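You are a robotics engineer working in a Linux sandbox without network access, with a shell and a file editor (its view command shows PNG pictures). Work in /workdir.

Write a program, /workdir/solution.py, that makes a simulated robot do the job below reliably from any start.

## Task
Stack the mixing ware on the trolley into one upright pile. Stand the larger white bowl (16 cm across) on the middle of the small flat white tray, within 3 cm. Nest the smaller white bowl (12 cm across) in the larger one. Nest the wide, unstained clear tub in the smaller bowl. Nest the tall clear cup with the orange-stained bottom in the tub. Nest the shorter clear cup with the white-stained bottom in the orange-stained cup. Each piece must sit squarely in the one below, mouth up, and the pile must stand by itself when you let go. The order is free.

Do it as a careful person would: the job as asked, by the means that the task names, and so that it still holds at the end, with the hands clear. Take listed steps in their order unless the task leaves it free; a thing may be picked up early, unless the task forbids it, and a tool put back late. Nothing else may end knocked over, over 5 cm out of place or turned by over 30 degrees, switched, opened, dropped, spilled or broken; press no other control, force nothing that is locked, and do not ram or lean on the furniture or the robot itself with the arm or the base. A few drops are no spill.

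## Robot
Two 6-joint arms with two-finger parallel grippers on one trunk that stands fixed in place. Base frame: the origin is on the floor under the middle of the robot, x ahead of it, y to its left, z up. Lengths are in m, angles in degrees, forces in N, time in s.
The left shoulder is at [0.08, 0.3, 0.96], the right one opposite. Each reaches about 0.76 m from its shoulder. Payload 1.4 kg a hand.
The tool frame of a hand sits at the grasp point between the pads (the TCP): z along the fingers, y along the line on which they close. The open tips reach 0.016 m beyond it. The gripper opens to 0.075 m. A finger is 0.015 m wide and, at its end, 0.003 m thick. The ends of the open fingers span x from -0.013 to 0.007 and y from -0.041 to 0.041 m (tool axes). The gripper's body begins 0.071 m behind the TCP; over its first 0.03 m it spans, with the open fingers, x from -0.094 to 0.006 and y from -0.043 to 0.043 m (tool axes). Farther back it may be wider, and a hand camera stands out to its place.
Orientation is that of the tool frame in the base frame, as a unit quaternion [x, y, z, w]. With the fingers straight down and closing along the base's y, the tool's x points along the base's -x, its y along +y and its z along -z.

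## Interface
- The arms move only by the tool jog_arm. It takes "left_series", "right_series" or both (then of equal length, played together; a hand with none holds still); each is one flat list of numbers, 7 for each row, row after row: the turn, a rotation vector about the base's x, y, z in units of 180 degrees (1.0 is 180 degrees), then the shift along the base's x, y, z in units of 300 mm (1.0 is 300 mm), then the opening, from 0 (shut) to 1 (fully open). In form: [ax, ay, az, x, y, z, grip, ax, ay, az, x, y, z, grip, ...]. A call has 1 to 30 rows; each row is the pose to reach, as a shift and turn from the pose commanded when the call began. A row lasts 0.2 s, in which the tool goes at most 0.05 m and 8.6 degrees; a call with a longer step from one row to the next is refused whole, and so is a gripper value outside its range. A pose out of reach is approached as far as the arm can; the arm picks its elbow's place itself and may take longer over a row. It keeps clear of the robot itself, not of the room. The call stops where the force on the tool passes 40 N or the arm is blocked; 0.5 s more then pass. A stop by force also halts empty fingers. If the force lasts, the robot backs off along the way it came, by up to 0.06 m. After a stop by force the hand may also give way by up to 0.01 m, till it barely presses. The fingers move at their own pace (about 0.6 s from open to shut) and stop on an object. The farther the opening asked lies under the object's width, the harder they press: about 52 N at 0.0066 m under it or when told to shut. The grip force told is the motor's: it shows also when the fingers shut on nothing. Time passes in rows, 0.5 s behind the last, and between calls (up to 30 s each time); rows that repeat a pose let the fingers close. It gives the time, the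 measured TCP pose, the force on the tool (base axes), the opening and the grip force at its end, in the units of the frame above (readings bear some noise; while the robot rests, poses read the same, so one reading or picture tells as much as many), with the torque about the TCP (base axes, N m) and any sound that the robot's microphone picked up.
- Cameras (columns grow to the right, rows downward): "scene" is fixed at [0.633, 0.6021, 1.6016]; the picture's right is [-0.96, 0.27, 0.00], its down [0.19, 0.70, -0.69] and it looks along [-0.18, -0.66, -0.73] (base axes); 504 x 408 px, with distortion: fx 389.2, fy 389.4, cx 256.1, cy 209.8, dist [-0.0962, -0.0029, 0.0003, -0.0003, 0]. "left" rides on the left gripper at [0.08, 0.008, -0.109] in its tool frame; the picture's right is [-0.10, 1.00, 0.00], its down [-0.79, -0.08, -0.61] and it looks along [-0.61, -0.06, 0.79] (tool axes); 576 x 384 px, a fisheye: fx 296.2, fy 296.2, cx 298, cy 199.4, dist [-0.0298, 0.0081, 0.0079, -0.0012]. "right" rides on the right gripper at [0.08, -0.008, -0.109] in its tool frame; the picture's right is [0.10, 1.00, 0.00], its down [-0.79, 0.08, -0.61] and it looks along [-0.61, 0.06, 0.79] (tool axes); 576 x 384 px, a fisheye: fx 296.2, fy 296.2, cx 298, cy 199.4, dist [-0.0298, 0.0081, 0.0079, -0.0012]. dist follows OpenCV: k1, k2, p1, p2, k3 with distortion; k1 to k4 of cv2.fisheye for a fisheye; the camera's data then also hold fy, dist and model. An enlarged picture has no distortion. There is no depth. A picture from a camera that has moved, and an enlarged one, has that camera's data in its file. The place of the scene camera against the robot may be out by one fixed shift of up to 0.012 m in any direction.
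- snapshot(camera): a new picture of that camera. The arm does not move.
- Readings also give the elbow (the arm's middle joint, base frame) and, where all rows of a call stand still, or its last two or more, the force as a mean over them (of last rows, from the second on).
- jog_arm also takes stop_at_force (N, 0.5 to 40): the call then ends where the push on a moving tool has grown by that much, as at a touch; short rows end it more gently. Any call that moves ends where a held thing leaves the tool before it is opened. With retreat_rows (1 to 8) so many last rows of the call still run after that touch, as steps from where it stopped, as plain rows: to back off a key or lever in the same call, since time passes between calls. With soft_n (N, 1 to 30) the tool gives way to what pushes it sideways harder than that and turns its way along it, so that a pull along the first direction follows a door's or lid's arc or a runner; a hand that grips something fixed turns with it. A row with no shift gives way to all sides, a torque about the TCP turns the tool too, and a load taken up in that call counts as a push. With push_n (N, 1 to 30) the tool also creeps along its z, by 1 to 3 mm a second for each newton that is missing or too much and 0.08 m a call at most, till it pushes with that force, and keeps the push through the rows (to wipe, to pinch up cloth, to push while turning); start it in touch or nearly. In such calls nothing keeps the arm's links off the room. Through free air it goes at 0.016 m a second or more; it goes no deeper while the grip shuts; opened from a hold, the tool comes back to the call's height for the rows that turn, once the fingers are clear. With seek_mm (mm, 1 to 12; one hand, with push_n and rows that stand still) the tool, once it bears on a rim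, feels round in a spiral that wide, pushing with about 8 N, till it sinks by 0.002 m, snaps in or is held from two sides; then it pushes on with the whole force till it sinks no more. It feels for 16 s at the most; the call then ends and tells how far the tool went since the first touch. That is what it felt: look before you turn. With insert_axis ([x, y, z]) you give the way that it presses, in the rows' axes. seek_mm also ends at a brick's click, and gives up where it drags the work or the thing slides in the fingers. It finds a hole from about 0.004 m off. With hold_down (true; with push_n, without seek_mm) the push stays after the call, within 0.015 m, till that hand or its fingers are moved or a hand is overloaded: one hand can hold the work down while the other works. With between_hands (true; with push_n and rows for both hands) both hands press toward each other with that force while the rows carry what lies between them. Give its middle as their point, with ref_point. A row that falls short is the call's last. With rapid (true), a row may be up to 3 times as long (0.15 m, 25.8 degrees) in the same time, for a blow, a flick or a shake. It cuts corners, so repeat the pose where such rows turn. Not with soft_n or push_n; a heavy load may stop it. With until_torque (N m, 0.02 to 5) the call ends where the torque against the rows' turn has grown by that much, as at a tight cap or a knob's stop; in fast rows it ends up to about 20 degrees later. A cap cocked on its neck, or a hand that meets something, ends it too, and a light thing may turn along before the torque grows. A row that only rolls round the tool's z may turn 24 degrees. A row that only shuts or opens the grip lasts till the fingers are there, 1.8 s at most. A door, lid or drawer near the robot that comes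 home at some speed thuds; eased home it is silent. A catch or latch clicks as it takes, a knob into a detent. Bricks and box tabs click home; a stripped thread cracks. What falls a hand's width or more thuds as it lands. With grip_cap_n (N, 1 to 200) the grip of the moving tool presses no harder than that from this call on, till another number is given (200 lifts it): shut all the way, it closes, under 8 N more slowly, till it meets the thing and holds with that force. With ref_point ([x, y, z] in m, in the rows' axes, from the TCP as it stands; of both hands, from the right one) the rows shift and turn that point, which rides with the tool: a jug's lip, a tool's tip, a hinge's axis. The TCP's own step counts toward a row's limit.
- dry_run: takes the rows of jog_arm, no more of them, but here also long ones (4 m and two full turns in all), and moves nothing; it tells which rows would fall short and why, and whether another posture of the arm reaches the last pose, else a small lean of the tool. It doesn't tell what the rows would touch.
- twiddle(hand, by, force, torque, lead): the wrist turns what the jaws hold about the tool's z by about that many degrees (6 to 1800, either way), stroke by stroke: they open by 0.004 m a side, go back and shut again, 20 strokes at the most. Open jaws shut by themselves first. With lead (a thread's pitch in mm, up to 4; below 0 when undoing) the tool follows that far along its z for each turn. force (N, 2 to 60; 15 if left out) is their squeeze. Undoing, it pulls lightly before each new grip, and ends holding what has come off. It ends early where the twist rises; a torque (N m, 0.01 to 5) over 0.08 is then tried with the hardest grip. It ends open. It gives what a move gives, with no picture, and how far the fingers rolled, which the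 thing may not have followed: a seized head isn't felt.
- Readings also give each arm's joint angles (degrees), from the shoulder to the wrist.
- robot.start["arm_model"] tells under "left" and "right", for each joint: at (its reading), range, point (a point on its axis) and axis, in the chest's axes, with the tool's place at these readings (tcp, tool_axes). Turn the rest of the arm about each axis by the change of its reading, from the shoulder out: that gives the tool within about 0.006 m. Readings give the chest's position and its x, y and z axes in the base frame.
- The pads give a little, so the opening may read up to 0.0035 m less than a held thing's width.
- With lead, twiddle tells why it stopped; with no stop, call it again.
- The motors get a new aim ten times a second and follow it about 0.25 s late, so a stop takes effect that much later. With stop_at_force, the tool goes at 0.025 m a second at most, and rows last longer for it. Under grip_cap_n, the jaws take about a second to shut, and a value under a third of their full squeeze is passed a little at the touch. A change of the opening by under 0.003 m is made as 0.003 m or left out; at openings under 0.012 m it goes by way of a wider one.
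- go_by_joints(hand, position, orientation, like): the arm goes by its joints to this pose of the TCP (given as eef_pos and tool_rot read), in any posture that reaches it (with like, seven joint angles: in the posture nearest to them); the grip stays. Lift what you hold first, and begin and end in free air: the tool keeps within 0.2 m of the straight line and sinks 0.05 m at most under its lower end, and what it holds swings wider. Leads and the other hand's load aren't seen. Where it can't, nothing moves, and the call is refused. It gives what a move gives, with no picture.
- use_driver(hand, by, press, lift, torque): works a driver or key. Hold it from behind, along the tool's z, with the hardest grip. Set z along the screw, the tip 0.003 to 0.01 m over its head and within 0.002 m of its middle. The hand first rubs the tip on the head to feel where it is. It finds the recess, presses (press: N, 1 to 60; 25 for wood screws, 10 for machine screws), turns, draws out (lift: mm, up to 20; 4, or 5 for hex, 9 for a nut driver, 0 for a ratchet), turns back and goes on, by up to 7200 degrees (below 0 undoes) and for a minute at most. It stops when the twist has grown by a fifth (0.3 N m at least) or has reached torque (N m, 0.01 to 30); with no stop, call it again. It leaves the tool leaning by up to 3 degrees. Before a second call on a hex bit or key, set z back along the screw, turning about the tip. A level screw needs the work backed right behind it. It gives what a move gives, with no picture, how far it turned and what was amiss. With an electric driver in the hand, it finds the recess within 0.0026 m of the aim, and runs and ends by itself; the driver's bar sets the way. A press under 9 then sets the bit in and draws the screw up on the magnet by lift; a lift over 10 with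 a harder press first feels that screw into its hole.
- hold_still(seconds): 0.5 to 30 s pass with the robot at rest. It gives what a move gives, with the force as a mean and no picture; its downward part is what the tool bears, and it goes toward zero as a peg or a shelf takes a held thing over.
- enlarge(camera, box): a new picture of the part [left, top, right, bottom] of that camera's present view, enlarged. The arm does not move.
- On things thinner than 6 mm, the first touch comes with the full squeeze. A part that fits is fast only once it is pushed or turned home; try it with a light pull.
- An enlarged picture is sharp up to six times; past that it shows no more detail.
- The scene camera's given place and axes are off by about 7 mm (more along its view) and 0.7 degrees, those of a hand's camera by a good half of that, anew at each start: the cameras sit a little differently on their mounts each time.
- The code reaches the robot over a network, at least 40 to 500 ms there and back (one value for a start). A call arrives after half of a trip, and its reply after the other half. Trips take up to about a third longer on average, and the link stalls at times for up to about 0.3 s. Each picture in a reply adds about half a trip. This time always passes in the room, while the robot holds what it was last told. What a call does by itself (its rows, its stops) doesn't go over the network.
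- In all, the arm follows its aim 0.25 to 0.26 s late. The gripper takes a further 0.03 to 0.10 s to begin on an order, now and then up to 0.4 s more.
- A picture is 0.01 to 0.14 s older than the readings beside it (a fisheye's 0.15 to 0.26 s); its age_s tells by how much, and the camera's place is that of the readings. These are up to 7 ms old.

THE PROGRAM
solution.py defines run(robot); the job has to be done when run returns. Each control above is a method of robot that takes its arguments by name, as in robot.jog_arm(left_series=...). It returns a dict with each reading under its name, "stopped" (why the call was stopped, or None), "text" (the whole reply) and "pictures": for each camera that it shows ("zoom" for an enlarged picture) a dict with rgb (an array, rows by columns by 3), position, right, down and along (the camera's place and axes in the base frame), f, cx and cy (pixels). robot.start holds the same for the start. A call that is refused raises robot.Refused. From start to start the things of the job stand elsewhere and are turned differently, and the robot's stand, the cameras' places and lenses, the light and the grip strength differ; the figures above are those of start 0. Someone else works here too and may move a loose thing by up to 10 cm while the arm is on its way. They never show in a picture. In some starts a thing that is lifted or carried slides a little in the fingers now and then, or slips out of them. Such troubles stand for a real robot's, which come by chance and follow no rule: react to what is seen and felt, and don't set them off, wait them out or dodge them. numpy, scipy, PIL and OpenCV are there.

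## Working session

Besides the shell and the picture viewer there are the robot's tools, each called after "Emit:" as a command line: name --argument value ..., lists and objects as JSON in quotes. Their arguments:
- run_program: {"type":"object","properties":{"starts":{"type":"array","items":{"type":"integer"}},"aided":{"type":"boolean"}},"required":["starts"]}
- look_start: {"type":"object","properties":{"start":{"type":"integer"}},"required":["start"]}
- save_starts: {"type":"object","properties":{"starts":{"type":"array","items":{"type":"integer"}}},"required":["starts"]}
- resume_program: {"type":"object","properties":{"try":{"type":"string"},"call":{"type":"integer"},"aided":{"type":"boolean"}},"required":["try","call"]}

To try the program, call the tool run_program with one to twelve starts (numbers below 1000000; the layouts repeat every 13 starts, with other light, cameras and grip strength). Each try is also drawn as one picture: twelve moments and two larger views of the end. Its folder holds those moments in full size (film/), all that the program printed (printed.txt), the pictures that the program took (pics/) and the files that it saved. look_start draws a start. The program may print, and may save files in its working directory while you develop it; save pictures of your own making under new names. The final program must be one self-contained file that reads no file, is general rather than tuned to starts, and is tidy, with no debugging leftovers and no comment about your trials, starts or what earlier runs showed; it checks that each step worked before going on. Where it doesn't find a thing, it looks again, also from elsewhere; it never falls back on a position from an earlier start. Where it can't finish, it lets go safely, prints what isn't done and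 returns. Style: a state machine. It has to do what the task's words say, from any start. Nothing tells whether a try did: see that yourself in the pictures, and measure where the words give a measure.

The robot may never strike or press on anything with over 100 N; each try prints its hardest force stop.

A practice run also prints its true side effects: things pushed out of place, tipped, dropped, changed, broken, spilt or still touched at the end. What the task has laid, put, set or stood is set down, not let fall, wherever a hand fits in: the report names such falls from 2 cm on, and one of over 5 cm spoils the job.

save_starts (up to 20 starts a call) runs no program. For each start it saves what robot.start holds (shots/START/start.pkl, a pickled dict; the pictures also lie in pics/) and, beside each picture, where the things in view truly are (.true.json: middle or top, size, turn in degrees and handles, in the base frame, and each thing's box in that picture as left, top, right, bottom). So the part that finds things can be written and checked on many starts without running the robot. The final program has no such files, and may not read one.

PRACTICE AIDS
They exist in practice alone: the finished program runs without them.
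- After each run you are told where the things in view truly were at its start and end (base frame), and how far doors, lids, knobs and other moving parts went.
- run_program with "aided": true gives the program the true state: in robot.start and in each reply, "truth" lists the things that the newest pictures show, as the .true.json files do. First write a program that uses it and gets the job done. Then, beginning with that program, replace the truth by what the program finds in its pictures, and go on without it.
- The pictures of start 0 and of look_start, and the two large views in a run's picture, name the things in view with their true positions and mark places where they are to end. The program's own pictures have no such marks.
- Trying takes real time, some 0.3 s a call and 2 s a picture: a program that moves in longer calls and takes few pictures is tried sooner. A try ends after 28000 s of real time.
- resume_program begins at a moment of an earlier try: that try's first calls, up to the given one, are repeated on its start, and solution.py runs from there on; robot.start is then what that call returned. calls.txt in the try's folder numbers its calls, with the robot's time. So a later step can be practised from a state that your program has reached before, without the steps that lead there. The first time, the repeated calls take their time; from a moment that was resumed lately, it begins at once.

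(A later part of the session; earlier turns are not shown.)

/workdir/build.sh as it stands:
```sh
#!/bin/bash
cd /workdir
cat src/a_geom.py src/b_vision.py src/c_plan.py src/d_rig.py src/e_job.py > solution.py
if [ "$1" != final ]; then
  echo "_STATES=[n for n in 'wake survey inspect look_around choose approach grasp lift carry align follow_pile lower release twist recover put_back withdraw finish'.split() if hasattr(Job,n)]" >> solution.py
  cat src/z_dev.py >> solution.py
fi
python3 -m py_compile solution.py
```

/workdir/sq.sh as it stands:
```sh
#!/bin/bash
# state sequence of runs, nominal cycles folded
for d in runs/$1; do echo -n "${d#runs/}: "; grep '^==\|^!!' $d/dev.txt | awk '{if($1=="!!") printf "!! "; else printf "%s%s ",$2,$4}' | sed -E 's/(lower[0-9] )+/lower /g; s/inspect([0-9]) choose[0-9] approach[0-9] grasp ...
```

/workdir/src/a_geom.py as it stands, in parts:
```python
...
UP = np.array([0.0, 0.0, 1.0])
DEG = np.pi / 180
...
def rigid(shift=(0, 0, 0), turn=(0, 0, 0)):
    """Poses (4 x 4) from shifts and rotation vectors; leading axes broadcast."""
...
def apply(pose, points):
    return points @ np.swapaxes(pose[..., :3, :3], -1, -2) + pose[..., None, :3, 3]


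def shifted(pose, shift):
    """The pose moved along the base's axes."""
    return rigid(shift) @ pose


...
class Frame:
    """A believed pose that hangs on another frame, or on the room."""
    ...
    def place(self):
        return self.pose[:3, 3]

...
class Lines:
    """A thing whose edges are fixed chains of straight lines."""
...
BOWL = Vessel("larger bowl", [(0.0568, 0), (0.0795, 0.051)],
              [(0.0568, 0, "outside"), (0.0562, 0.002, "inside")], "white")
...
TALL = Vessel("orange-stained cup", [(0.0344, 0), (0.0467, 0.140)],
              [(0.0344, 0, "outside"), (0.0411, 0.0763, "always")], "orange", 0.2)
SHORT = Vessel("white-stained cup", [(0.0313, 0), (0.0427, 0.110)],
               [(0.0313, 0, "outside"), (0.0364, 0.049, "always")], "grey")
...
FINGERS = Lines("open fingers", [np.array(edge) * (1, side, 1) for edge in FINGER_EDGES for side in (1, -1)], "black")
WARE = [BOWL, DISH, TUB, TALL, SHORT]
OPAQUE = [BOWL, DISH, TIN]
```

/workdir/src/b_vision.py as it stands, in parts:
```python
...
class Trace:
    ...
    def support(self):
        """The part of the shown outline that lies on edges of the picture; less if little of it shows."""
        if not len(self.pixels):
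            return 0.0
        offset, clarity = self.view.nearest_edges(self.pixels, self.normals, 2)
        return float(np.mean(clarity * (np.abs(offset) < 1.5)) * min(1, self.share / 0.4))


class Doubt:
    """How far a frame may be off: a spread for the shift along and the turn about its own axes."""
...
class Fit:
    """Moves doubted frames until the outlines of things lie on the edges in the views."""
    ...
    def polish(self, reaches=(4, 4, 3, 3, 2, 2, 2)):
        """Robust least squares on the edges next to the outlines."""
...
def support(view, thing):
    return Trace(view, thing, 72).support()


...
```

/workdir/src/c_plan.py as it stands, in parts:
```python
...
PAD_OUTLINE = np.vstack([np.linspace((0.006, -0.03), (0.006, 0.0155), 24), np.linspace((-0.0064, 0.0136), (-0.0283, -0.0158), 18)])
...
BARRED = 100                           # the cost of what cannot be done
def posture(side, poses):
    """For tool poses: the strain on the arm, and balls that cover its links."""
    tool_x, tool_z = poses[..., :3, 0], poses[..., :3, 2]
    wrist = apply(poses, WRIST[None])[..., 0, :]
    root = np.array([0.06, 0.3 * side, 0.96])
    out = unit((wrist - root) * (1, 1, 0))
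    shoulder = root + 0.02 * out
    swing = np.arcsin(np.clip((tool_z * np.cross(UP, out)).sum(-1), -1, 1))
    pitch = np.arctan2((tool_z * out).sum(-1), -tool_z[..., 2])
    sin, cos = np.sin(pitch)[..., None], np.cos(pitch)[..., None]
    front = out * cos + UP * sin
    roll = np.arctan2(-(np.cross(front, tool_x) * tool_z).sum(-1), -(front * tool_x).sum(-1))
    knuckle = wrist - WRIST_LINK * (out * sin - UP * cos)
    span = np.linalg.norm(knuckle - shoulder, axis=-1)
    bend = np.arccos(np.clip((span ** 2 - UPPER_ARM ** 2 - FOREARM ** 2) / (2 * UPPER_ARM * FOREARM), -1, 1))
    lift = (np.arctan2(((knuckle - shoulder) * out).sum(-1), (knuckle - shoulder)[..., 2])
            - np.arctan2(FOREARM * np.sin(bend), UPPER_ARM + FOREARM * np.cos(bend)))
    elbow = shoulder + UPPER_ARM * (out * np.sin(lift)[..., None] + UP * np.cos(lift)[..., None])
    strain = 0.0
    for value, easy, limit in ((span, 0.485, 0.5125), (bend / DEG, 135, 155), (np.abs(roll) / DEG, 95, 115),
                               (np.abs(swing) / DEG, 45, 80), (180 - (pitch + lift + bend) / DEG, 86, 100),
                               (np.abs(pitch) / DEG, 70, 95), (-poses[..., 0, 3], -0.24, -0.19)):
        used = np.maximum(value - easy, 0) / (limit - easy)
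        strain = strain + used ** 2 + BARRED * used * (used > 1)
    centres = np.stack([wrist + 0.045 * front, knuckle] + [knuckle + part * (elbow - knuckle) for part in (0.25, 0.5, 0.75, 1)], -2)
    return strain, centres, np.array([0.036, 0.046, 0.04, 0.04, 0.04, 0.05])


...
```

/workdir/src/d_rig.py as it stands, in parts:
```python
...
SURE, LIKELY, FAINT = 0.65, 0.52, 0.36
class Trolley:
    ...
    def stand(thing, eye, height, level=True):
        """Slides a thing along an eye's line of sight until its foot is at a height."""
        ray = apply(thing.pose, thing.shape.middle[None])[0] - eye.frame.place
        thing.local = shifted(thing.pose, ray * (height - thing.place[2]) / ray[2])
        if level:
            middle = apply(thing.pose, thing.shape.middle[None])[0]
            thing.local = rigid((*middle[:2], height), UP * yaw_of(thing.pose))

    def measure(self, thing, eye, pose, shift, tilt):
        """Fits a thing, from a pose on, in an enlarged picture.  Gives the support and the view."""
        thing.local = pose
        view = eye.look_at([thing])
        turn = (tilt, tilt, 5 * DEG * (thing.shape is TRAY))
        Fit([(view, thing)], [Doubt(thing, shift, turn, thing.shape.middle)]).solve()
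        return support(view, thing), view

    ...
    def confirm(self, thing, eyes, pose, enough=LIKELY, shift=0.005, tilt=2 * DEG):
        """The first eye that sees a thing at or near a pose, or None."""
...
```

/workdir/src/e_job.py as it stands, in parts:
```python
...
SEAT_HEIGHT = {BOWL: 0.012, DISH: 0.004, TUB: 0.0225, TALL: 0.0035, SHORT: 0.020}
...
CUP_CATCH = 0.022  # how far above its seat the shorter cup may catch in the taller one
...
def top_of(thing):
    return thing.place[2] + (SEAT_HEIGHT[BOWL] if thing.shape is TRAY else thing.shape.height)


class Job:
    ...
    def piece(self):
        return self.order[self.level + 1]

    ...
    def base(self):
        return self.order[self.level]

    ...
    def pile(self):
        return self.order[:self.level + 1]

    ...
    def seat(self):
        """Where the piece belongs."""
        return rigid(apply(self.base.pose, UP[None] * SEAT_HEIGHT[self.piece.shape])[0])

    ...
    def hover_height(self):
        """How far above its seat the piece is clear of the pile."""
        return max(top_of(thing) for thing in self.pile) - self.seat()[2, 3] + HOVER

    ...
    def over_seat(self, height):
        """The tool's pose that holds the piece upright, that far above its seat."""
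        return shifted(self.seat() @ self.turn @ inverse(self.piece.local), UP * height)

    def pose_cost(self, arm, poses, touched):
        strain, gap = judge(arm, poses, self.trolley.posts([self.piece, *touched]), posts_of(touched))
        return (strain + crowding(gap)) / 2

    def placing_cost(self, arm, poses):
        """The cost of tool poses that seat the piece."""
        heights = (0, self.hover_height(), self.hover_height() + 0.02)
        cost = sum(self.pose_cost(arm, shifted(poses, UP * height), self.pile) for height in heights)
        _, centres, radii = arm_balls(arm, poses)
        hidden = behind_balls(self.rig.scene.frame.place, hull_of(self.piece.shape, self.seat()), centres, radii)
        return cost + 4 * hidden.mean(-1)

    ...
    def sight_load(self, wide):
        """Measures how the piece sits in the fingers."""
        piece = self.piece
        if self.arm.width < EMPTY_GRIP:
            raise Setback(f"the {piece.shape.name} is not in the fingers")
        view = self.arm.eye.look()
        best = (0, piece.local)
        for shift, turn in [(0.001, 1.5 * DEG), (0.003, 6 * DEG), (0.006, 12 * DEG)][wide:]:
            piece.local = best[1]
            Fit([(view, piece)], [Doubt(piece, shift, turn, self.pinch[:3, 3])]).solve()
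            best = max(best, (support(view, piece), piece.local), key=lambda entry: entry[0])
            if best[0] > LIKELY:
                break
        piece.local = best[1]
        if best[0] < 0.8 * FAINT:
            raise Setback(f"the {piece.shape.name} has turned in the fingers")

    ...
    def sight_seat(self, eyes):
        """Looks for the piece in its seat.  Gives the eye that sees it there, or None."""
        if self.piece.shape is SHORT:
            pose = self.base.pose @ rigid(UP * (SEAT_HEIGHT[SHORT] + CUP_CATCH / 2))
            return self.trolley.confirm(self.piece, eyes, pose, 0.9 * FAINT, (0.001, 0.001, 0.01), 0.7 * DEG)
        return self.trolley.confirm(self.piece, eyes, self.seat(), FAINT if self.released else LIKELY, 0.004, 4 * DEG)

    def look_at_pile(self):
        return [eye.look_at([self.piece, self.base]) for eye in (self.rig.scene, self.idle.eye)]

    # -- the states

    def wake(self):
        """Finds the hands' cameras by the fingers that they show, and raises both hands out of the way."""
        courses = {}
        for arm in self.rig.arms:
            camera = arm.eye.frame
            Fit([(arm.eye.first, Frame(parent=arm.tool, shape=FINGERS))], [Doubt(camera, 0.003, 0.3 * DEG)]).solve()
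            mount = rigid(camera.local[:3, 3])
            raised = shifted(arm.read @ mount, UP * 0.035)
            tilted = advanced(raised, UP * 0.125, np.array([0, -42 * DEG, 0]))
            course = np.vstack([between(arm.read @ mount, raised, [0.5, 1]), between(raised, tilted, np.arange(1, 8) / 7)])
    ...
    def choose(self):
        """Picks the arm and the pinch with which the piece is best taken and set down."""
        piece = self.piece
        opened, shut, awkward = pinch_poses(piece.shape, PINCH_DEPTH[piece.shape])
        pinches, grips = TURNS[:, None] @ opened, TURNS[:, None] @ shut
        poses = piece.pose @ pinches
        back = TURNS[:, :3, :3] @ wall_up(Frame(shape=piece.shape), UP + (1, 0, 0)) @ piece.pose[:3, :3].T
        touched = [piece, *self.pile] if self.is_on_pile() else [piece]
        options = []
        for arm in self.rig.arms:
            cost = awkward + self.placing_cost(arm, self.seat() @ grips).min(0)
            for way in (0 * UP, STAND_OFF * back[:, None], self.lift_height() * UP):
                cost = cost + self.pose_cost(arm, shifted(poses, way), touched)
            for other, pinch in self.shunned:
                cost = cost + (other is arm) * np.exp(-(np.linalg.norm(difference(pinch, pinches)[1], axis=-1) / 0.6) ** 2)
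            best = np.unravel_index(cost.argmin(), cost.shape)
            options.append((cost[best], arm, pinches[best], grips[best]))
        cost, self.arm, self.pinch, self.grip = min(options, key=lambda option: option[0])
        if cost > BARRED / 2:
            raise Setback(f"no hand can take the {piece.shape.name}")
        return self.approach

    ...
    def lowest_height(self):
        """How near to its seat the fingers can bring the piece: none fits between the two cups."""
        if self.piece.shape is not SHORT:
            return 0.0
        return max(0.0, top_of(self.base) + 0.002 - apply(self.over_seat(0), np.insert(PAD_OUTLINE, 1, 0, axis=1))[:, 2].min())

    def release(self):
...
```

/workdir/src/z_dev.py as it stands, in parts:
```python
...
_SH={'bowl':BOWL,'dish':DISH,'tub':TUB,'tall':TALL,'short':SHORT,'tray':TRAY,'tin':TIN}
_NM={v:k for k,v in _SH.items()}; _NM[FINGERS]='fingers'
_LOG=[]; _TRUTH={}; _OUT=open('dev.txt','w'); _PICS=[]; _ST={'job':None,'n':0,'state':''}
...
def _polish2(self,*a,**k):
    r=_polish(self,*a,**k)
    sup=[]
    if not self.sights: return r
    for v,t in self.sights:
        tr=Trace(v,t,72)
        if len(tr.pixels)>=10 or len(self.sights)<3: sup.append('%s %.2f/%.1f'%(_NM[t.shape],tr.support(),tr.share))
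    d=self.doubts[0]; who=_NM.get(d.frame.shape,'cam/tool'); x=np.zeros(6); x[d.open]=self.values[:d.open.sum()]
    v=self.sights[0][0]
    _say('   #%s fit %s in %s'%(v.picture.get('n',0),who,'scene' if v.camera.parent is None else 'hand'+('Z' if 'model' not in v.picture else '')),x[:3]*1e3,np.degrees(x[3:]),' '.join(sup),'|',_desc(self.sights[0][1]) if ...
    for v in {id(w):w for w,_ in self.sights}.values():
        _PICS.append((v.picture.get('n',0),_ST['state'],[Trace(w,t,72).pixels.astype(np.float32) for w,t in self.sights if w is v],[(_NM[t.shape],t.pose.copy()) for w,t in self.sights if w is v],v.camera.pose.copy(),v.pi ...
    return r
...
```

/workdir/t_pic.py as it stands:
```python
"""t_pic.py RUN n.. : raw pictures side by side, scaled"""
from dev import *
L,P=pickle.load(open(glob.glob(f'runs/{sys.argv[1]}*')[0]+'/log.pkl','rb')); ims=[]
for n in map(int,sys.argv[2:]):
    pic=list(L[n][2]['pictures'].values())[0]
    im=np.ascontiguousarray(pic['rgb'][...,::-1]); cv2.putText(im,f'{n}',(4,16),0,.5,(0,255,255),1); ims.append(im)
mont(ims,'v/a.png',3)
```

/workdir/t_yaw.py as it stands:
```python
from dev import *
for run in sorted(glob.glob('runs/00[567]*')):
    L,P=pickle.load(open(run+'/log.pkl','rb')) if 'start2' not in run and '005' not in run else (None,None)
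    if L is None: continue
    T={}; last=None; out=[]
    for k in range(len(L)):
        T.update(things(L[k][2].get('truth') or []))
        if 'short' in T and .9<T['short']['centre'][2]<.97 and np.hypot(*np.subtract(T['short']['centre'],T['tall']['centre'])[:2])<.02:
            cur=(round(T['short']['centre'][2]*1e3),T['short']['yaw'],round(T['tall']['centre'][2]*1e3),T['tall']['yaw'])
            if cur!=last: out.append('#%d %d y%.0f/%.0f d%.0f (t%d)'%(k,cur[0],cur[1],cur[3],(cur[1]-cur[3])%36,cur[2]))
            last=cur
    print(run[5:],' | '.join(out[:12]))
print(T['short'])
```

```bash
cd /workdir; python3 - <<'E'
import re
def sub(f,a,b,n=1):
    s=open(f).read(); assert s.count(a)>=1,(f,a); open(f,'w').write(s.replace(a,b,n))
sub('src/a_geom.py','''WARE = [BOWL''','''SHORT_RIM = Lines("rim", [apply(rigid(turn=UP * np.arange(0, 361, 10)[:, None] * DEG),
                                np.array([[SHORT.radius, 0, SHORT.height]]))[:, 0]], "grey")
WARE = [BOWL''')
sub('src/c_plan.py','''strain = strain + used ** 2 + BARRED * used * (used > 1)''','''strain = strain + used ** 2 + np.where(used > 1, BARRED * used, 3 * used ** 8)''')
sub('src/e_job.py','''    def placing_cost(self, arm, poses):
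        """The cost of tool poses that seat the piece."""
        heights = (0, self.hover_height(), self.hover_height() + 0.02)
        cost = sum(self.pose_cost(arm, shifted(poses, UP * height), self.pile) for height in heights)
''','''    def placing_cost(self, arm, poses, spare=-0.005):
        """The cost of tool poses that seat the piece, with that much height to spare above the pile."""
        heights = (0, self.hover_height() - 0.015, self.hover_height() + spare)
        cost = sum(self.pose_cost(arm, shifted(poses, UP * height), self.pile) for height in heights)
''')
sub('src/e_job.py','''self.placing_cost(arm, self.seat() @ grips).min(0)''','''self.placing_cost(arm, self.seat() @ grips, spare=0.02).min(0)''')
sub('src/e_job.py','''        if self.piece.shape is SHORT:
            pose = self.base.pose @ rigid(UP * (SEAT_HEIGHT[SHORT] + CUP_CATCH / 2))
            return self.trolley.confirm(self.piece, eyes, pose, 0.9 * FAINT, (0.001, 0.001, 0.01), 0.7 * DEG)
        return self.trolley.confirm(self.piece, eyes, self.seat(), FAINT if self.released else LIKELY, 0.004, 4 * DEG)
''','''        if self.piece.shape is SHORT:
            return next((eye for eye in eyes if self.sight_inner_rim(eye)), None)
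        return self.trolley.confirm(self.piece, eyes, self.seat(), FAINT if self.released else LIKELY, 0.004, 4 * DEG)

    def sight_inner_rim(self, eye):
        """Inside the taller cup only the rim of the shorter one shows clearly: tries it at every height."""
        outer = Frame(shape=TALL)
        _, view = self.trolley.measure(outer, eye, self.base.pose, 0.003, 2 * DEG)
        rims = [Frame(rigid(UP * height), outer, SHORT_RIM) for height in np.arange(0.016, 0.05, 0.004)]
        for rim in rims:
            Fit([(view, rim)], [Doubt(rim, (0.001, 0.001, 0.0015), 0)]).polish((3, 2, 2))
        score, local = max(((support(view, rim), rim.local) for rim in rims), key=lambda entry: entry[0])
        if score < (FAINT + LIKELY) / 2:
            return False
        self.trolley.stand(outer, eye, self.base.place[2], level=False)
        self.base.local = outer.local
        self.piece.local = shifted(self.piece.local, (outer.pose @ local)[:3, 3] - self.piece.place)
        return True
''')
sub('src/e_job.py','''            best = max(best, (support(view, piece), piece.local), key=lambda entry: entry[0])
''','''            best = max(best, (support(view, piece) - 0.2 * turn, piece.local), key=lambda entry: entry[0])
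''')
sub('src/e_job.py','''        return max(0.0, top_of(self.base) + 0.002 - apply(self.over_seat(0), np.insert(PAD_OUTLINE, 1, 0, axis=1))[:, 2].min())
''','''        tip = apply(self.over_seat(0), np.insert(PAD_OUTLINE, 1, 0, axis=1))[:, 2].min()
        return max(CUP_CATCH + 0.003, top_of(self.base) + 0.002 - tip)
''')
sub('src/z_dev.py',"_NM[FINGERS]='fingers'","_NM[FINGERS]='fingers'; _NM[SHORT_RIM]='rim'")
sub('src/z_dev.py',"    if not self.sights: return r\n","    if not self.sights or self.sights[0][1].shape is SHORT_RIM: return r\n")
E
grep -n "Frame(shape=TALL)" src/e_job.py; python3 t_plan.py
```

```text
163:        outer = Frame(shape=TALL)
0 | l t50 s 40 41 39h 52 68 | l t24 s 19 49 33h115 66 | r t22 s 20 40 36h120 56 | r t45 s 45 36 35h205 40 | l t45 s 45 35 37h236 52 8s
1 | l t31 s 18 40 34h 47 67 | l t24 s 19 41 40h124 55 | r t22 s 20 45 32h108 45 | r t45 s 45 40 35h190 44 | l t50 s 50 38 34h228 51 9s
2 | l t31 s 18 47 39h 52 41 | l t24 s 19 40 40h124 48 | r t22 s 20 37 35h111 41 | r t35 s 35 41 29h177 47 | l t50 s 50 32 33h226 47 8s
3 | l t46 s 36 40 37h 85 76 | l t24 s 19 40 38h124 57 | r t22 s 20 43 36h119 50 | r t45 s 45 36 34h185 37 | l t50 s 50 37 35h230 47 8s
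4 | l t31 s 18 48 48h 85 43 | l t24 s 19 40 40h124 65 | l t22 s 20 49 38h124 52 | r t40 s 40 37 40h201 45 | l t35 s 35 39 32h228 36 8s
5 | l t31 s 18 37 34h 77 45 | r t24 s 19 44 31h109 61 | r t22 s 20 37 38h126 49 | r t30 s 30 39 30h197 48 | l t45 s 45 38 35h230 41 8s
6 | l t38 s 27 36 37h 70 71 | l t24 s 19 38 28h118 51 | l t27 s 25 33 38h118 51 | r t55 s 55 39 36h193 53 | l t55 s 55 39 34h229 43 9s
7 | l t50 s 40 50 37h 47 77 | l t24 s 19 46 38h124 62 | r t27 s 25 45 33h112 52 | r t50 s 50 31 34h187 49 | l t50 s 50 40 35h236 49 9s
8 | l t42 s 32 46 37h 48 46 | l t24 s 19 43 40h124 94 | r t22 s 20 38 35h124 51 | r t45 s 45 36 33h185 38 | l t45 s 45 42 31h221 44 9s
9 | l t31 s 18 44 32h 43 76 | l t24 s 19 38 32h124 59 | r t27 s 25 36 36h115 55 | r t50 s 50 43 38h197 58 | l t40 s 40 40 31h240 45 8s
11 | l t46 s 36 37 38h 49 67 | l t24 s 19 39 40h124 57 | r t22 s 20 40 35h113 82 | r t45 s 45 36 33h200 44 | l t55 s 55 40 32h224 48 9s
12 | l t31 s 18 45 24h 53 66 | l t24 s 19 39 34h109 64 | l t22 s 20 47 37h124 44 | r t55 s 55 39 36h192 58 | l t40 s 40 43 35h231 39 8s
```

```bash
cd /workdir; ./build.sh && echo built
```

```text
built
```

Emit:
run_program --starts '[12,23,26,27,28,29,30,31]' --aided true

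```text
start 12: the program ran to its end; ended at 176 s after 196 calls; force stops 0; side effects: none; picture: runs/008_start12/film.png
truly, at the start (base frame, m): mixing bowl middle [0.657, 0.081, 0.826], turned 4.0 degrees; mixing tray middle [0.428, 0.117, 0.806], turned -15.0 degrees; weighing dish middle [0.506, 0.282, 0.823], turned 0.0 degrees; clear tub middle [0.47, -0.08, 0.85], turned 90.0 degrees; mixing cup middle [0.61, -0.06, 0.87], turned 90.0 degrees; mixing cup middle [0.659, 0.224, 0.855], turned -5.0 degrees; flat brush middle [0.367, -0.276, 0.805], turned 94.0 degrees; paint tube middle [0.5, -0.264, 0.812], turned -171.0 degrees; round brush middle [0.432, 0.431, 0.906], turned -94.0 degrees; flat brush middle [0.411, 0.436, 0.912], turned -96.0 degrees; flat brush middle [0.422, 0.438, 0.896], turned -95.0 degrees; flat brush middle [0.443, 0.436, 0.898], turned -93.0 degrees; flat brush middle [0.454, 0.435, 0.905], turned -92.0 degrees; paint tube middle [0.532, -0.342, 0.812], turned -173.0 degrees; brush tin middle [0.434, 0.453, 0.862], turned 90.0 degrees; paint tube middle [0.498, -0.184, 0.812], turned 173.0 degrees
truly, at the end (base frame, m): mixing bowl middle [0.428, 0.117, 0.838], turned 4.0 degrees; mixing tray middle [0.428, 0.117, 0.806], turned -14.0 degrees; weighing dish middle [0.427, 0.118, 0.839], turned -51.0 degrees; clear tub middle [0.427, 0.118, 0.889], turned 90.0 degrees; mixing cup middle [0.426, 0.121, 0.912], turned 131.0 degrees; mixing cup middle [0.426, 0.121, 0.917], turned -13.0 degrees; flat brush middle [0.411, 0.436, 0.912], turned -96.0 degrees; round brush middle [0.432, 0.431, 0.906], turned -94.0 degrees; flat brush middle [0.422, 0.438, 0.896], turned -95.0 degrees; flat brush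 middle [0.443, 0.436, 0.898], turned -93.0 degrees; flat brush middle [0.454, 0.435, 0.905], turned -92.0 degrees; flat brush middle [0.367, -0.276, 0.805], turned 94.0 degrees; brush tin middle [0.434, 0.453, 0.862], turned 90.0 degrees; paint tube middle [0.5, -0.264, 0.812], turned -171.0 degrees; paint tube middle [0.498, -0.184, 0.812], turned 173.0 degrees; paint tube middle [0.532, -0.342, 0.812], turned -173.0 degrees

start 23: the program ran to its end; ended at 194 s after 211 calls; force stops 0; side effects: none; picture: runs/008_start23/film.png
truly, at the start (base frame, m): mixing bowl middle [0.582, -0.003, 0.826], turned -77.0 degrees; mixing tray middle [0.381, 0.009, 0.806], turned -88.0 degrees; weighing dish middle [0.429, 0.19, 0.823], turned -91.0 degrees; clear tub middle [0.42, -0.18, 0.85], turned 90.0 degrees; mixing cup middle [0.56, -0.16, 0.87], turned 90.0 degrees; mixing cup middle [0.584, 0.163, 0.855], turned -88.0 degrees; paint tube middle [0.448, -0.284, 0.812], turned 173.0 degrees; flat brush middle [0.404, 0.335, 0.905], turned -92.0 degrees; paint tube middle [0.45, -0.364, 0.812], turned -171.0 degrees; flat brush middle [0.393, 0.336, 0.898], turned -93.0 degrees; round brush middle [0.382, 0.331, 0.906], turned -94.0 degrees; brush tin middle [0.384, 0.353, 0.862], turned 90.0 degrees; flat brush middle [0.372, 0.338, 0.896], turned -95.0 degrees; flat brush middle [0.317, -0.376, 0.805], turned 94.0 degrees; flat brush middle [0.361, 0.336, 0.912], turned -96.0 degrees; paint tube middle [0.482, -0.442, 0.812], turned -173.0 degrees
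truly, at the end (base frame, m): mixing bowl middle [0.382, 0.011, 0.838], turned -87.0 degrees; mixing tray middle [0.381, 0.009, 0.806], turned -88.0 degrees; weighing dish middle [0.383, 0.011, 0.839], turned -109.0 degrees; clear tub middle [0.383, 0.011, 0.889], turned 149.0 degrees; mixing cup middle [0.383, 0.011, 0.912], turned 131.0 degrees; mixing cup middle [0.383, 0.011, 0.917], turned -85.0 degrees; flat brush middle [0.361, 0.336, 0.912], turned -96.0 degrees; round brush middle [0.382, 0.331, 0.906], turned -94.0 degrees; flat brush middle [0.372, 0.338, 0.896], turned -95.0 degrees; flat brush middle [0.404, 0.335, 0.905], turned -92.0 degrees; flat brush middle [0.393, 0.336, 0.898], turned -93.0 degrees; brush tin middle [0.384, 0.353, 0.862], turned 90.0 degrees; flat brush middle [0.317, -0.376, 0.805], turned 94.0 degrees; paint tube middle [0.448, -0.284, 0.812], turned 173.0 degrees; paint tube middle [0.45, -0.364, 0.812], turned -171.0 degrees; paint tube middle [0.482, -0.442, 0.812], turned -173.0 degrees
SB approach 1 the smaller bowl is not where it was

start 26: the program ran to its end; ended at 216 s after 207 calls; force stops 0; side effects: none; picture: runs/008_start26/film.png
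truly, at the start (base frame, m): mixing bowl middle [0.728, 0.017, 0.826], turned -8.0 degrees; mixing tray middle [0.458, 0.014, 0.806], turned -168.0 degrees; weighing dish middle [0.484, 0.186, 0.823], turned 174.0 degrees; clear tub middle [0.52, -0.18, 0.85], turned 90.0 degrees; mixing cup middle [0.66, -0.16, 0.87], turned 90.0 degrees; mixing cup middle [0.632, 0.289, 0.855], turned 163.0 degrees; flat brush middle [0.417, -0.376, 0.805], turned 94.0 degrees; flat brush middle [0.461, 0.336, 0.912], turned -96.0 degrees; paint tube middle [0.548, -0.284, 0.812], turned 173.0 degrees; paint tube middle [0.55, -0.364, 0.812], turned -171.0 degrees; round brush middle [0.482, 0.331, 0.906], turned -94.0 degrees; brush tin middle [0.484, 0.353, 0.862], turned 90.0 degrees; flat brush middle [0.493, 0.336, 0.898], turned -93.0 degrees; flat brush middle [0.504, 0.335, 0.905], turned -92.0 degrees; paint tube middle [0.582, -0.442, 0.812], turned -173.0 degrees; paint tube middle [0.604, -0.52, 0.812], turned 151.0 degrees
truly, at the end (base frame, m): mixing bowl middle [0.458, 0.014, 0.838], turned -7.0 degrees; mixing tray middle [0.458, 0.014, 0.806], turned -168.0 degrees; weighing dish middle [0.458, 0.014, 0.839], turned 175.0 degrees; clear tub middle [0.458, 0.013, 0.889], turned 138.0 degrees; mixing cup middle [0.459, 0.012, 0.912], turned 102.0 degrees; mixing cup middle [0.459, 0.012, 0.917], turned 102.0 degrees; flat brush middle [0.461, 0.336, 0.912], turned -96.0 degrees; flat brush middle [0.472, 0.338, 0.896], turned -95.0 degrees; round brush middle [0.482, 0.331, 0.906], turned -94.0 degrees; flat brush middle [0.493, 0.336, 0.898], turned -93.0 degrees; flat brush middle [0.504, 0.335, 0.905], turned -92.0 degrees; brush tin middle [0.484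, 0.353, 0.862], turned 90.0 degrees; flat brush middle [0.417, -0.376, 0.805], turned 94.0 degrees; paint tube middle [0.548, -0.284, 0.812], turned 173.0 degrees; paint tube middle [0.55, -0.364, 0.812], turned -171.0 degrees

start 27: the program ran to its end; ended at 223 s after 223 calls; force stops 0; side effects: none; picture: runs/008_start27/film.png
truly, at the start (base frame, m): mixing bowl middle [0.67, 0.038, 0.826], turned 84.0 degrees; mixing tray middle [0.48, 0.0, 0.806], turned 90.0 degrees; weighing dish middle [0.47, 0.2, 0.823], turned 90.0 degrees; clear tub middle [0.47, -0.18, 0.85], turned 90.0 degrees; mixing cup middle [0.629, -0.13, 0.87], turned -31.0 degrees; mixing cup middle [0.685, 0.205, 0.855], turned -35.0 degrees; flat brush middle [0.367, -0.376, 0.805], turned 94.0 degrees; flat brush middle [0.411, 0.336, 0.912], turned -96.0 degrees; round brush middle [0.432, 0.331, 0.906], turned -94.0 degrees; flat brush middle [0.422, 0.338, 0.896], turned -95.0 degrees; paint tube middle [0.498, -0.284, 0.812], turned 173.0 degrees; flat brush middle [0.443, 0.336, 0.898], turned -93.0 degrees; flat brush middle [0.454, 0.335, 0.905], turned -92.0 degrees; paint tube middle [0.5, -0.364, 0.812], turned -171.0 degrees; brush tin middle [0.434, 0.353, 0.862], turned 90.0 degrees; paint tube middle [0.532, -0.442, 0.812], turned -173.0 degrees
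truly, at the end (base frame, m): mixing bowl middle [0.48, 0.0, 0.838], turned 104.0 degrees; mixing tray middle [0.48, 0.0, 0.806], turned 90.0 degrees; weighing dish middle [0.481, -0.002, 0.839], turned 75.0 degrees; clear tub middle [0.481, -0.002, 0.889], turned 110.0 degrees; mixing cup middle [0.482, -0.001, 0.912], turned -21.0 degrees; mixing cup middle [0.482, -0.001, 0.917], turned -21.0 degrees; flat brush middle [0.411, 0.336, 0.912], turned -96.0 degrees; round brush middle [0.433, 0.337, 0.909], turned -94.0 degrees; flat brush middle [0.422, 0.339, 0.896], turned -95.0 degrees; flat brush middle [0.443, 0.337, 0.898], turned -93.0 degrees; flat brush middle [0.454, 0.335, 0.905], turned -92.0 degrees; brush tin middle [0.434, 0.353, 0.862], turned 90.0 degrees; flat brush middle [0.367, -0.376, 0.805], turned 94.0 degrees; paint tube middle [0.498, -0.284, 0.812], turned 173.0 degrees; paint tube middle [0.5, -0.364, 0.812], turned -171.0 degrees; paint tube middle [0.532, -0.442, 0.812], turned -173.0 degrees

start 28: the program ran to its end; ended at 300 s after 210 calls; force stops 0; side effects: none; picture: runs/008_start28/film.png
truly, at the start (base frame, m): mixing bowl middle [0.637, 0.012, 0.826], turned 19.0 degrees; mixing tray middle [0.373, 0.027, 0.806], turned 167.0 degrees; weighing dish middle [0.547, 0.23, 0.823], turned -112.0 degrees; clear tub middle [0.426, -0.173, 0.85], turned -173.0 degrees; mixing cup middle [0.56, -0.16, 0.87], turned 90.0 degrees; mixing cup middle [0.7, 0.197, 0.855], turned -122.0 degrees; paint tube middle [0.448, -0.284, 0.812], turned 173.0 degrees; flat brush middle [0.404, 0.335, 0.905], turned -92.0 degrees; flat brush middle [0.393, 0.336, 0.898], turned -94.0 degrees; paint tube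 middle [0.45, -0.364, 0.812], turned -171.0 degrees; round brush middle [0.382, 0.33, 0.906], turned -95.0 degrees; brush tin middle [0.384, 0.353, 0.862], turned 90.0 degrees; flat brush middle [0.372, 0.338, 0.896], turned -96.0 degrees; flat brush middle [0.317, -0.376, 0.805], turned 94.0 degrees; flat brush middle [0.361, 0.336, 0.912], turned -97.0 degrees; paint tube middle [0.482, -0.442, 0.812], turned -173.0 degrees
truly, at the end (base frame, m): mixing bowl middle [0.374, 0.028, 0.838], turned 30.0 degrees; mixing tray middle [0.373, 0.027, 0.806], turned 167.0 degrees; weighing dish middle [0.375, 0.027, 0.839], turned -127.0 degrees; clear tub middle [0.375, 0.027, 0.889], turned -113.0 degrees; mixing cup middle [0.378, 0.028, 0.912], turned 130.0 degrees; mixing cup middle [0.378, 0.028, 0.917], turned -122.0 degrees; flat brush middle [0.361, 0.336, 0.912], turned -97.0 degrees; round brush middle [0.382, 0.33, 0.906], turned -95.0 degrees; flat brush middle [0.372, 0.338, 0.896], turned -96.0 degrees; flat brush middle [0.393, 0.336, 0.898], turned -94.0 degrees; flat brush middle [0.404, 0.335, 0.905], turned -92.0 degrees; brush tin middle [0.384, 0.353, 0.862], turned 90.0 degrees; flat brush middle [0.317, -0.376, 0.805], turned 94.0 degrees; paint tube middle [0.448, -0.284, 0.812], turned 173.0 degrees; paint tube middle [0.45, -0.364, 0.812], turned -171.0 degrees; paint tube middle [0.482, -0.442, 0.812], turned -173.0 degrees

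start 29: the program ran to its end; ended at 244 s after 200 calls; force stops 0; side effects: none; picture: runs/008_start29/film.png
truly, at the start (base frame, m): mixing bowl middle [0.71, 0.0, 0.826], turned 90.0 degrees; mixing tray middle [0.416, -0.005, 0.806], turned 164.0 degrees; weighing dish middle [0.428, 0.178, 0.823], turned 100.0 degrees; clear tub middle [0.52, -0.18, 0.85], turned 90.0 degrees; mixing cup middle [0.66, -0.16, 0.87], turned 90.0 degrees; mixing cup middle [0.702, 0.236, 0.855], turned -94.0 degrees; flat brush middle [0.417, -0.376, 0.805], turned 94.0 degrees; flat brush middle [0.461, 0.336, 0.912], turned -96.0 degrees; paint tube middle [0.548, -0.284, 0.812], turned 173.0 degrees; flat brush middle [0.472, 0.338, 0.896], turned -95.0 degrees; paint tube middle [0.55, -0.364, 0.812], turned -171.0 degrees; round brush middle [0.482, 0.331, 0.906], turned -94.0 degrees; brush tin middle [0.484, 0.353, 0.862], turned 90.0 degrees; flat brush middle [0.493, 0.336, 0.898], turned -93.0 degrees; flat brush middle [0.504, 0.335, 0.905], turned -92.0 degrees; paint tube middle [0.582, -0.442, 0.812], turned -173.0 degrees
truly, at the end (base frame, m): mixing bowl middle [0.415, -0.004, 0.838], turned 90.0 degrees; mixing tray middle [0.416, -0.005, 0.806], turned 164.0 degrees; weighing dish middle [0.417, -0.004, 0.839], turned 77.0 degrees; clear tub middle [0.417, -0.004, 0.889], turned 126.0 degrees; mixing cup middle [0.418, -0.003, 0.912], turned 55.0 degrees; mixing cup middle [0.418, -0.003, 0.917], turned -89.0 degrees; flat brush middle [0.461, 0.336, 0.912], turned -96.0 degrees; flat brush middle [0.472, 0.338, 0.896], turned -95.0 degrees; round brush middle [0.482, 0.331, 0.906], turned -94.0 degrees; flat brush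 middle [0.493, 0.336, 0.898], turned -93.0 degrees; flat brush middle [0.504, 0.335, 0.905], turned -92.0 degrees; brush tin middle [0.484, 0.353, 0.862], turned 90.0 degrees; flat brush middle [0.417, -0.376, 0.805], turned 94.0 degrees; paint tube middle [0.548, -0.284, 0.812], turned 173.0 degrees; paint tube middle [0.55, -0.364, 0.812], turned -171.0 degrees

start 30: the program ran to its end; ended at 195 s after 214 calls; force stops 0; side effects: none; picture: runs/008_start30/film.png
truly, at the start (base frame, m): mixing bowl middle [0.633, 0.056, 0.826], turned 162.0 degrees; mixing tray middle [0.36, 0.069, 0.806], turned -162.0 degrees; weighing dish middle [0.42, 0.25, 0.823], turned 90.0 degrees; clear tub middle [0.42, -0.13, 0.85], turned 90.0 degrees; mixing cup middle [0.56, -0.11, 0.87], turned 90.0 degrees; mixing cup middle [0.649, 0.309, 0.855], turned -129.0 degrees; paint tube middle [0.45, -0.314, 0.812], turned -171.0 degrees; paint tube middle [0.448, -0.234, 0.812], turned 173.0 degrees; flat brush middle [0.317, -0.326, 0.805], turned 94.0 degrees; flat brush middle [0.404, 0.385, 0.905], turned -92.0 degrees; flat brush middle [0.393, 0.386, 0.898], turned -93.0 degrees; paint tube middle [0.482, -0.392, 0.812], turned -173.0 degrees; brush tin middle [0.384, 0.403, 0.862], turned 90.0 degrees; paint tube middle [0.504, -0.47, 0.812], turned 151.0 degrees; paint tube middle [0.725, -0.29, 0.816], turned 176.0 degrees; palette tray middle [0.718, -0.321, 0.812], turned 93.0 degrees
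truly, at the end (base frame, m): mixing bowl middle [0.36, 0.069, 0.838], turned 161.0 degrees; mixing tray middle [0.36, 0.069, 0.806], turned -162.0 degrees; weighing dish middle [0.364, 0.07, 0.839], turned 93.0 degrees; clear tub middle [0.363, 0.071, 0.889], turned 99.0 degrees; mixing cup middle [0.364, 0.074, 0.912], turned 128.0 degrees; mixing cup middle [0.364, 0.074, 0.917], turned -124.0 degrees; flat brush middle [0.361, 0.386, 0.912], turned -96.0 degrees; round brush middle [0.382, 0.381, 0.906], turned -94.0 degrees; flat brush middle [0.372, 0.388, 0.896], turned -95.0 degrees; flat brush middle [0.393, 0.386, 0.898], turned -93.0 degrees; flat brush middle [0.404, 0.385, 0.905], turned -92.0 degrees; brush tin middle [0.384, 0.403, 0.862], turned 90.0 degrees; flat brush middle [0.317, -0.326, 0.805], turned 94.0 degrees; paint tube middle [0.45, -0.314, 0.812], turned -171.0 degrees; paint tube middle [0.448, -0.234, 0.812], turned 173.0 degrees; paint tube middle [0.482, -0.392, 0.812], turned -173.0 degrees

start 31: the program ran to its end; ended at 202 s after 197 calls; force stops 0; side effects: none; picture: runs/008_start31/film.png
truly, at the start (base frame, m): mixing bowl middle [0.628, 0.028, 0.826], turned -94.0 degrees; mixing tray middle [0.345, -0.015, 0.806], turned -173.0 degrees; weighing dish middle [0.382, 0.156, 0.823], turned 83.0 degrees; clear tub middle [0.42, -0.18, 0.85], turned 90.0 degrees; mixing cup middle [0.582, -0.136, 0.87], turned -99.0 degrees; mixing cup middle [0.687, 0.174, 0.855], turned 7.0 degrees; paint tube middle [0.448, -0.284, 0.812], turned 173.0 degrees; flat brush middle [0.404, 0.335, 0.905], turned -92.0 degrees; flat brush middle [0.393, 0.336, 0.898], turned -93.0 degrees; paint tube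 middle [0.45, -0.364, 0.812], turned -171.0 degrees; round brush middle [0.382, 0.331, 0.906], turned -94.0 degrees; brush tin middle [0.384, 0.353, 0.862], turned 90.0 degrees; flat brush middle [0.372, 0.338, 0.896], turned -95.0 degrees; flat brush middle [0.317, -0.376, 0.805], turned 94.0 degrees; flat brush middle [0.361, 0.336, 0.912], turned -96.0 degrees; paint tube middle [0.482, -0.442, 0.812], turned -173.0 degrees
truly, at the end (base frame, m): mixing bowl middle [0.345, -0.016, 0.838], turned -94.0 degrees; mixing tray middle [0.345, -0.015, 0.806], turned -173.0 degrees; weighing dish middle [0.347, -0.018, 0.839], turned 84.0 degrees; clear tub middle [0.346, -0.018, 0.889], turned 90.0 degrees; mixing cup middle [0.347, -0.018, 0.912], turned -100.0 degrees; mixing cup middle [0.347, -0.018, 0.917], turned 8.0 degrees; flat brush middle [0.361, 0.336, 0.912], turned -96.0 degrees; round brush middle [0.382, 0.331, 0.906], turned -94.0 degrees; flat brush middle [0.372, 0.338, 0.896], turned -95.0 degrees; flat brush middle [0.404, 0.335, 0.905], turned -92.0 degrees; flat brush middle [0.393, 0.336, 0.898], turned -93.0 degrees; brush tin middle [0.384, 0.353, 0.862], turned 90.0 degrees; flat brush middle [0.317, -0.376, 0.805], turned 94.0 degrees; paint tube middle [0.448, -0.284, 0.812], turned 173.0 degrees; paint tube middle [0.45, -0.364, 0.812], turned -171.0 degrees; paint tube middle [0.482, -0.442, 0.812], turned -173.0 degrees
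```

```bash
cd /workdir; ./sq.sh '008*'; cat hist.py; python3 hist.py 008_start27 | head -30
```

```text
008_start12:  . . . . . inspect4 finish5 
008_start23:  . inspect0 choose1 approach1 !! recover1 withdraw1 . . . . inspect4 finish5 
008_start26:  . . . . . inspect4 finish5 
008_start27:  . . . . . inspect4 finish5 
008_start28:  . . . . . inspect4 finish5 
008_start29:  . . . . . inspect4 finish5 
008_start30:  . . . . . inspect4 finish5 
008_start31:  . . . . . inspect4 finish5 
"""hist.py RUN : when did things move (truth)"""
from dev import *
L,P=pickle.load(open(glob.glob(f'runs/{sys.argv[1]}*')[0]+'/log.pkl','rb')); last={}
for i,(k,kw,rep) in enumerate(L):
    for o in rep.get('truth') or []:
        if 'tube' in o['name'] or 'rag' in o['name']: continue
        key=(o['name'],o['size'][0]); c=np.array(o['centre'])
        if key in last and np.abs(last[key]-c).max()>.0025 and (len(sys.argv)<3 or any(a in o['name'] for a in sys.argv[2:])) and key!=('flat brush',.232): print(i,k,key,last[key]*1e3,'->',c*1e3,o['tilt'])
        last[key]=c
1 jog_arm ('round brush', 0.232) [432. 331. 906.] -> [433. 337. 909.] 64
30 jog_arm ('mixing bowl', 0.16) [670.  38. 826.] -> [666.  34. 827.] 2
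31 jog_arm ('mixing bowl', 0.16) [666.  34. 827.] -> [657.  38. 836.] 3
32 jog_arm ('mixing bowl', 0.16) [657.  38. 836.] -> [665.  34. 855.] 2
35 jog_arm ('mixing bowl', 0.16) [665.  34. 855.] -> [476.   0. 850.] 2
39 jog_arm ('mixing bowl', 0.16) [476.   0. 850.] -> [479.   2. 852.] 0
44 jog_arm ('mixing bowl', 0.16) [479.   1. 853.] -> [483.  -3. 852.] 2
45 jog_arm ('mixing bowl', 0.16) [483.  -3. 852.] -> [480.   0. 838.] 0
65 jog_arm ('weighing dish', 0.12) [470. 200. 823.] -> [473. 200. 824.] 3
66 jog_arm ('weighing dish', 0.12) [473. 200. 824.] -> [456. 203. 832.] 7
67 jog_arm ('weighing dish', 0.12) [456. 203. 832.] -> [469. 199. 851.] 4
70 jog_arm ('weighing dish', 0.12) [469. 199. 851.] -> [479.   8. 898.] 3
74 jog_arm ('weighing dish', 0.12) [479.   8. 898.] -> [482.  -1. 891.] 1
75 jog_arm ('weighing dish', 0.12) [482.  -1. 891.] -> [481.   0. 895.] 0
76 jog_arm ('weighing dish', 0.12) [481.   0. 895.] -> [481.  -1. 898.] 0
80 jog_arm ('weighing dish', 0.12) [481.  -1. 898.] -> [481.  -1. 867.] 2
84 jog_arm ('weighing dish', 0.12) [481.  -1. 867.] -> [479.   2. 848.] 0
88 jog_arm ('weighing dish', 0.12) [479.   2. 848.] -> [481.  -2. 839.] 0
105 jog_arm ('clear tub', 0.13) [ 470. -180.  850.] -> [ 467. -182.  852.] 2
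106 jog_arm ('clear tub', 0.13) [ 467. -182.  852.] -> [ 464. -183.  869.] 2
107 jog_arm ('clear tub', 0.13) [ 464. -183.  869.] -> [ 467. -182.  883.] 2
110 jog_arm ('clear tub', 0.13) [ 467. -182.  883.] -> [480.  -9. 938.] 1
114 jog_arm ('clear tub', 0.13) [480.  -9. 938.] -> [482.  -2. 921.] 1
116 jog_arm ('clear tub', 0.13) [481.   0. 921.] -> [481.   0. 926.] 0
120 jog_arm ('clear tub', 0.13) [481.   0. 926.] -> [480.  -1. 901.] 0
124 jog_arm ('clear tub', 0.13) [480.  -1. 901.] -> [480.  -1. 891.] 0
144 jog_arm ('mixing cup', 0.094) [ 629. -130.  871.] -> [ 629. -131.  899.] 2
147 jog_arm ('mixing cup', 0.094) [ 629. -131.  899.] -> [ 483.   -4. 1037.] 1
151 jog_arm ('mixing cup', 0.094) [ 483.   -4. 1038.] -> [ 482.   -3. 1014.] 1
152 jog_arm ('mixing cup', 0.094) [ 482.   -3. 1014.] -> [ 481.   -1. 1017.] 0
```

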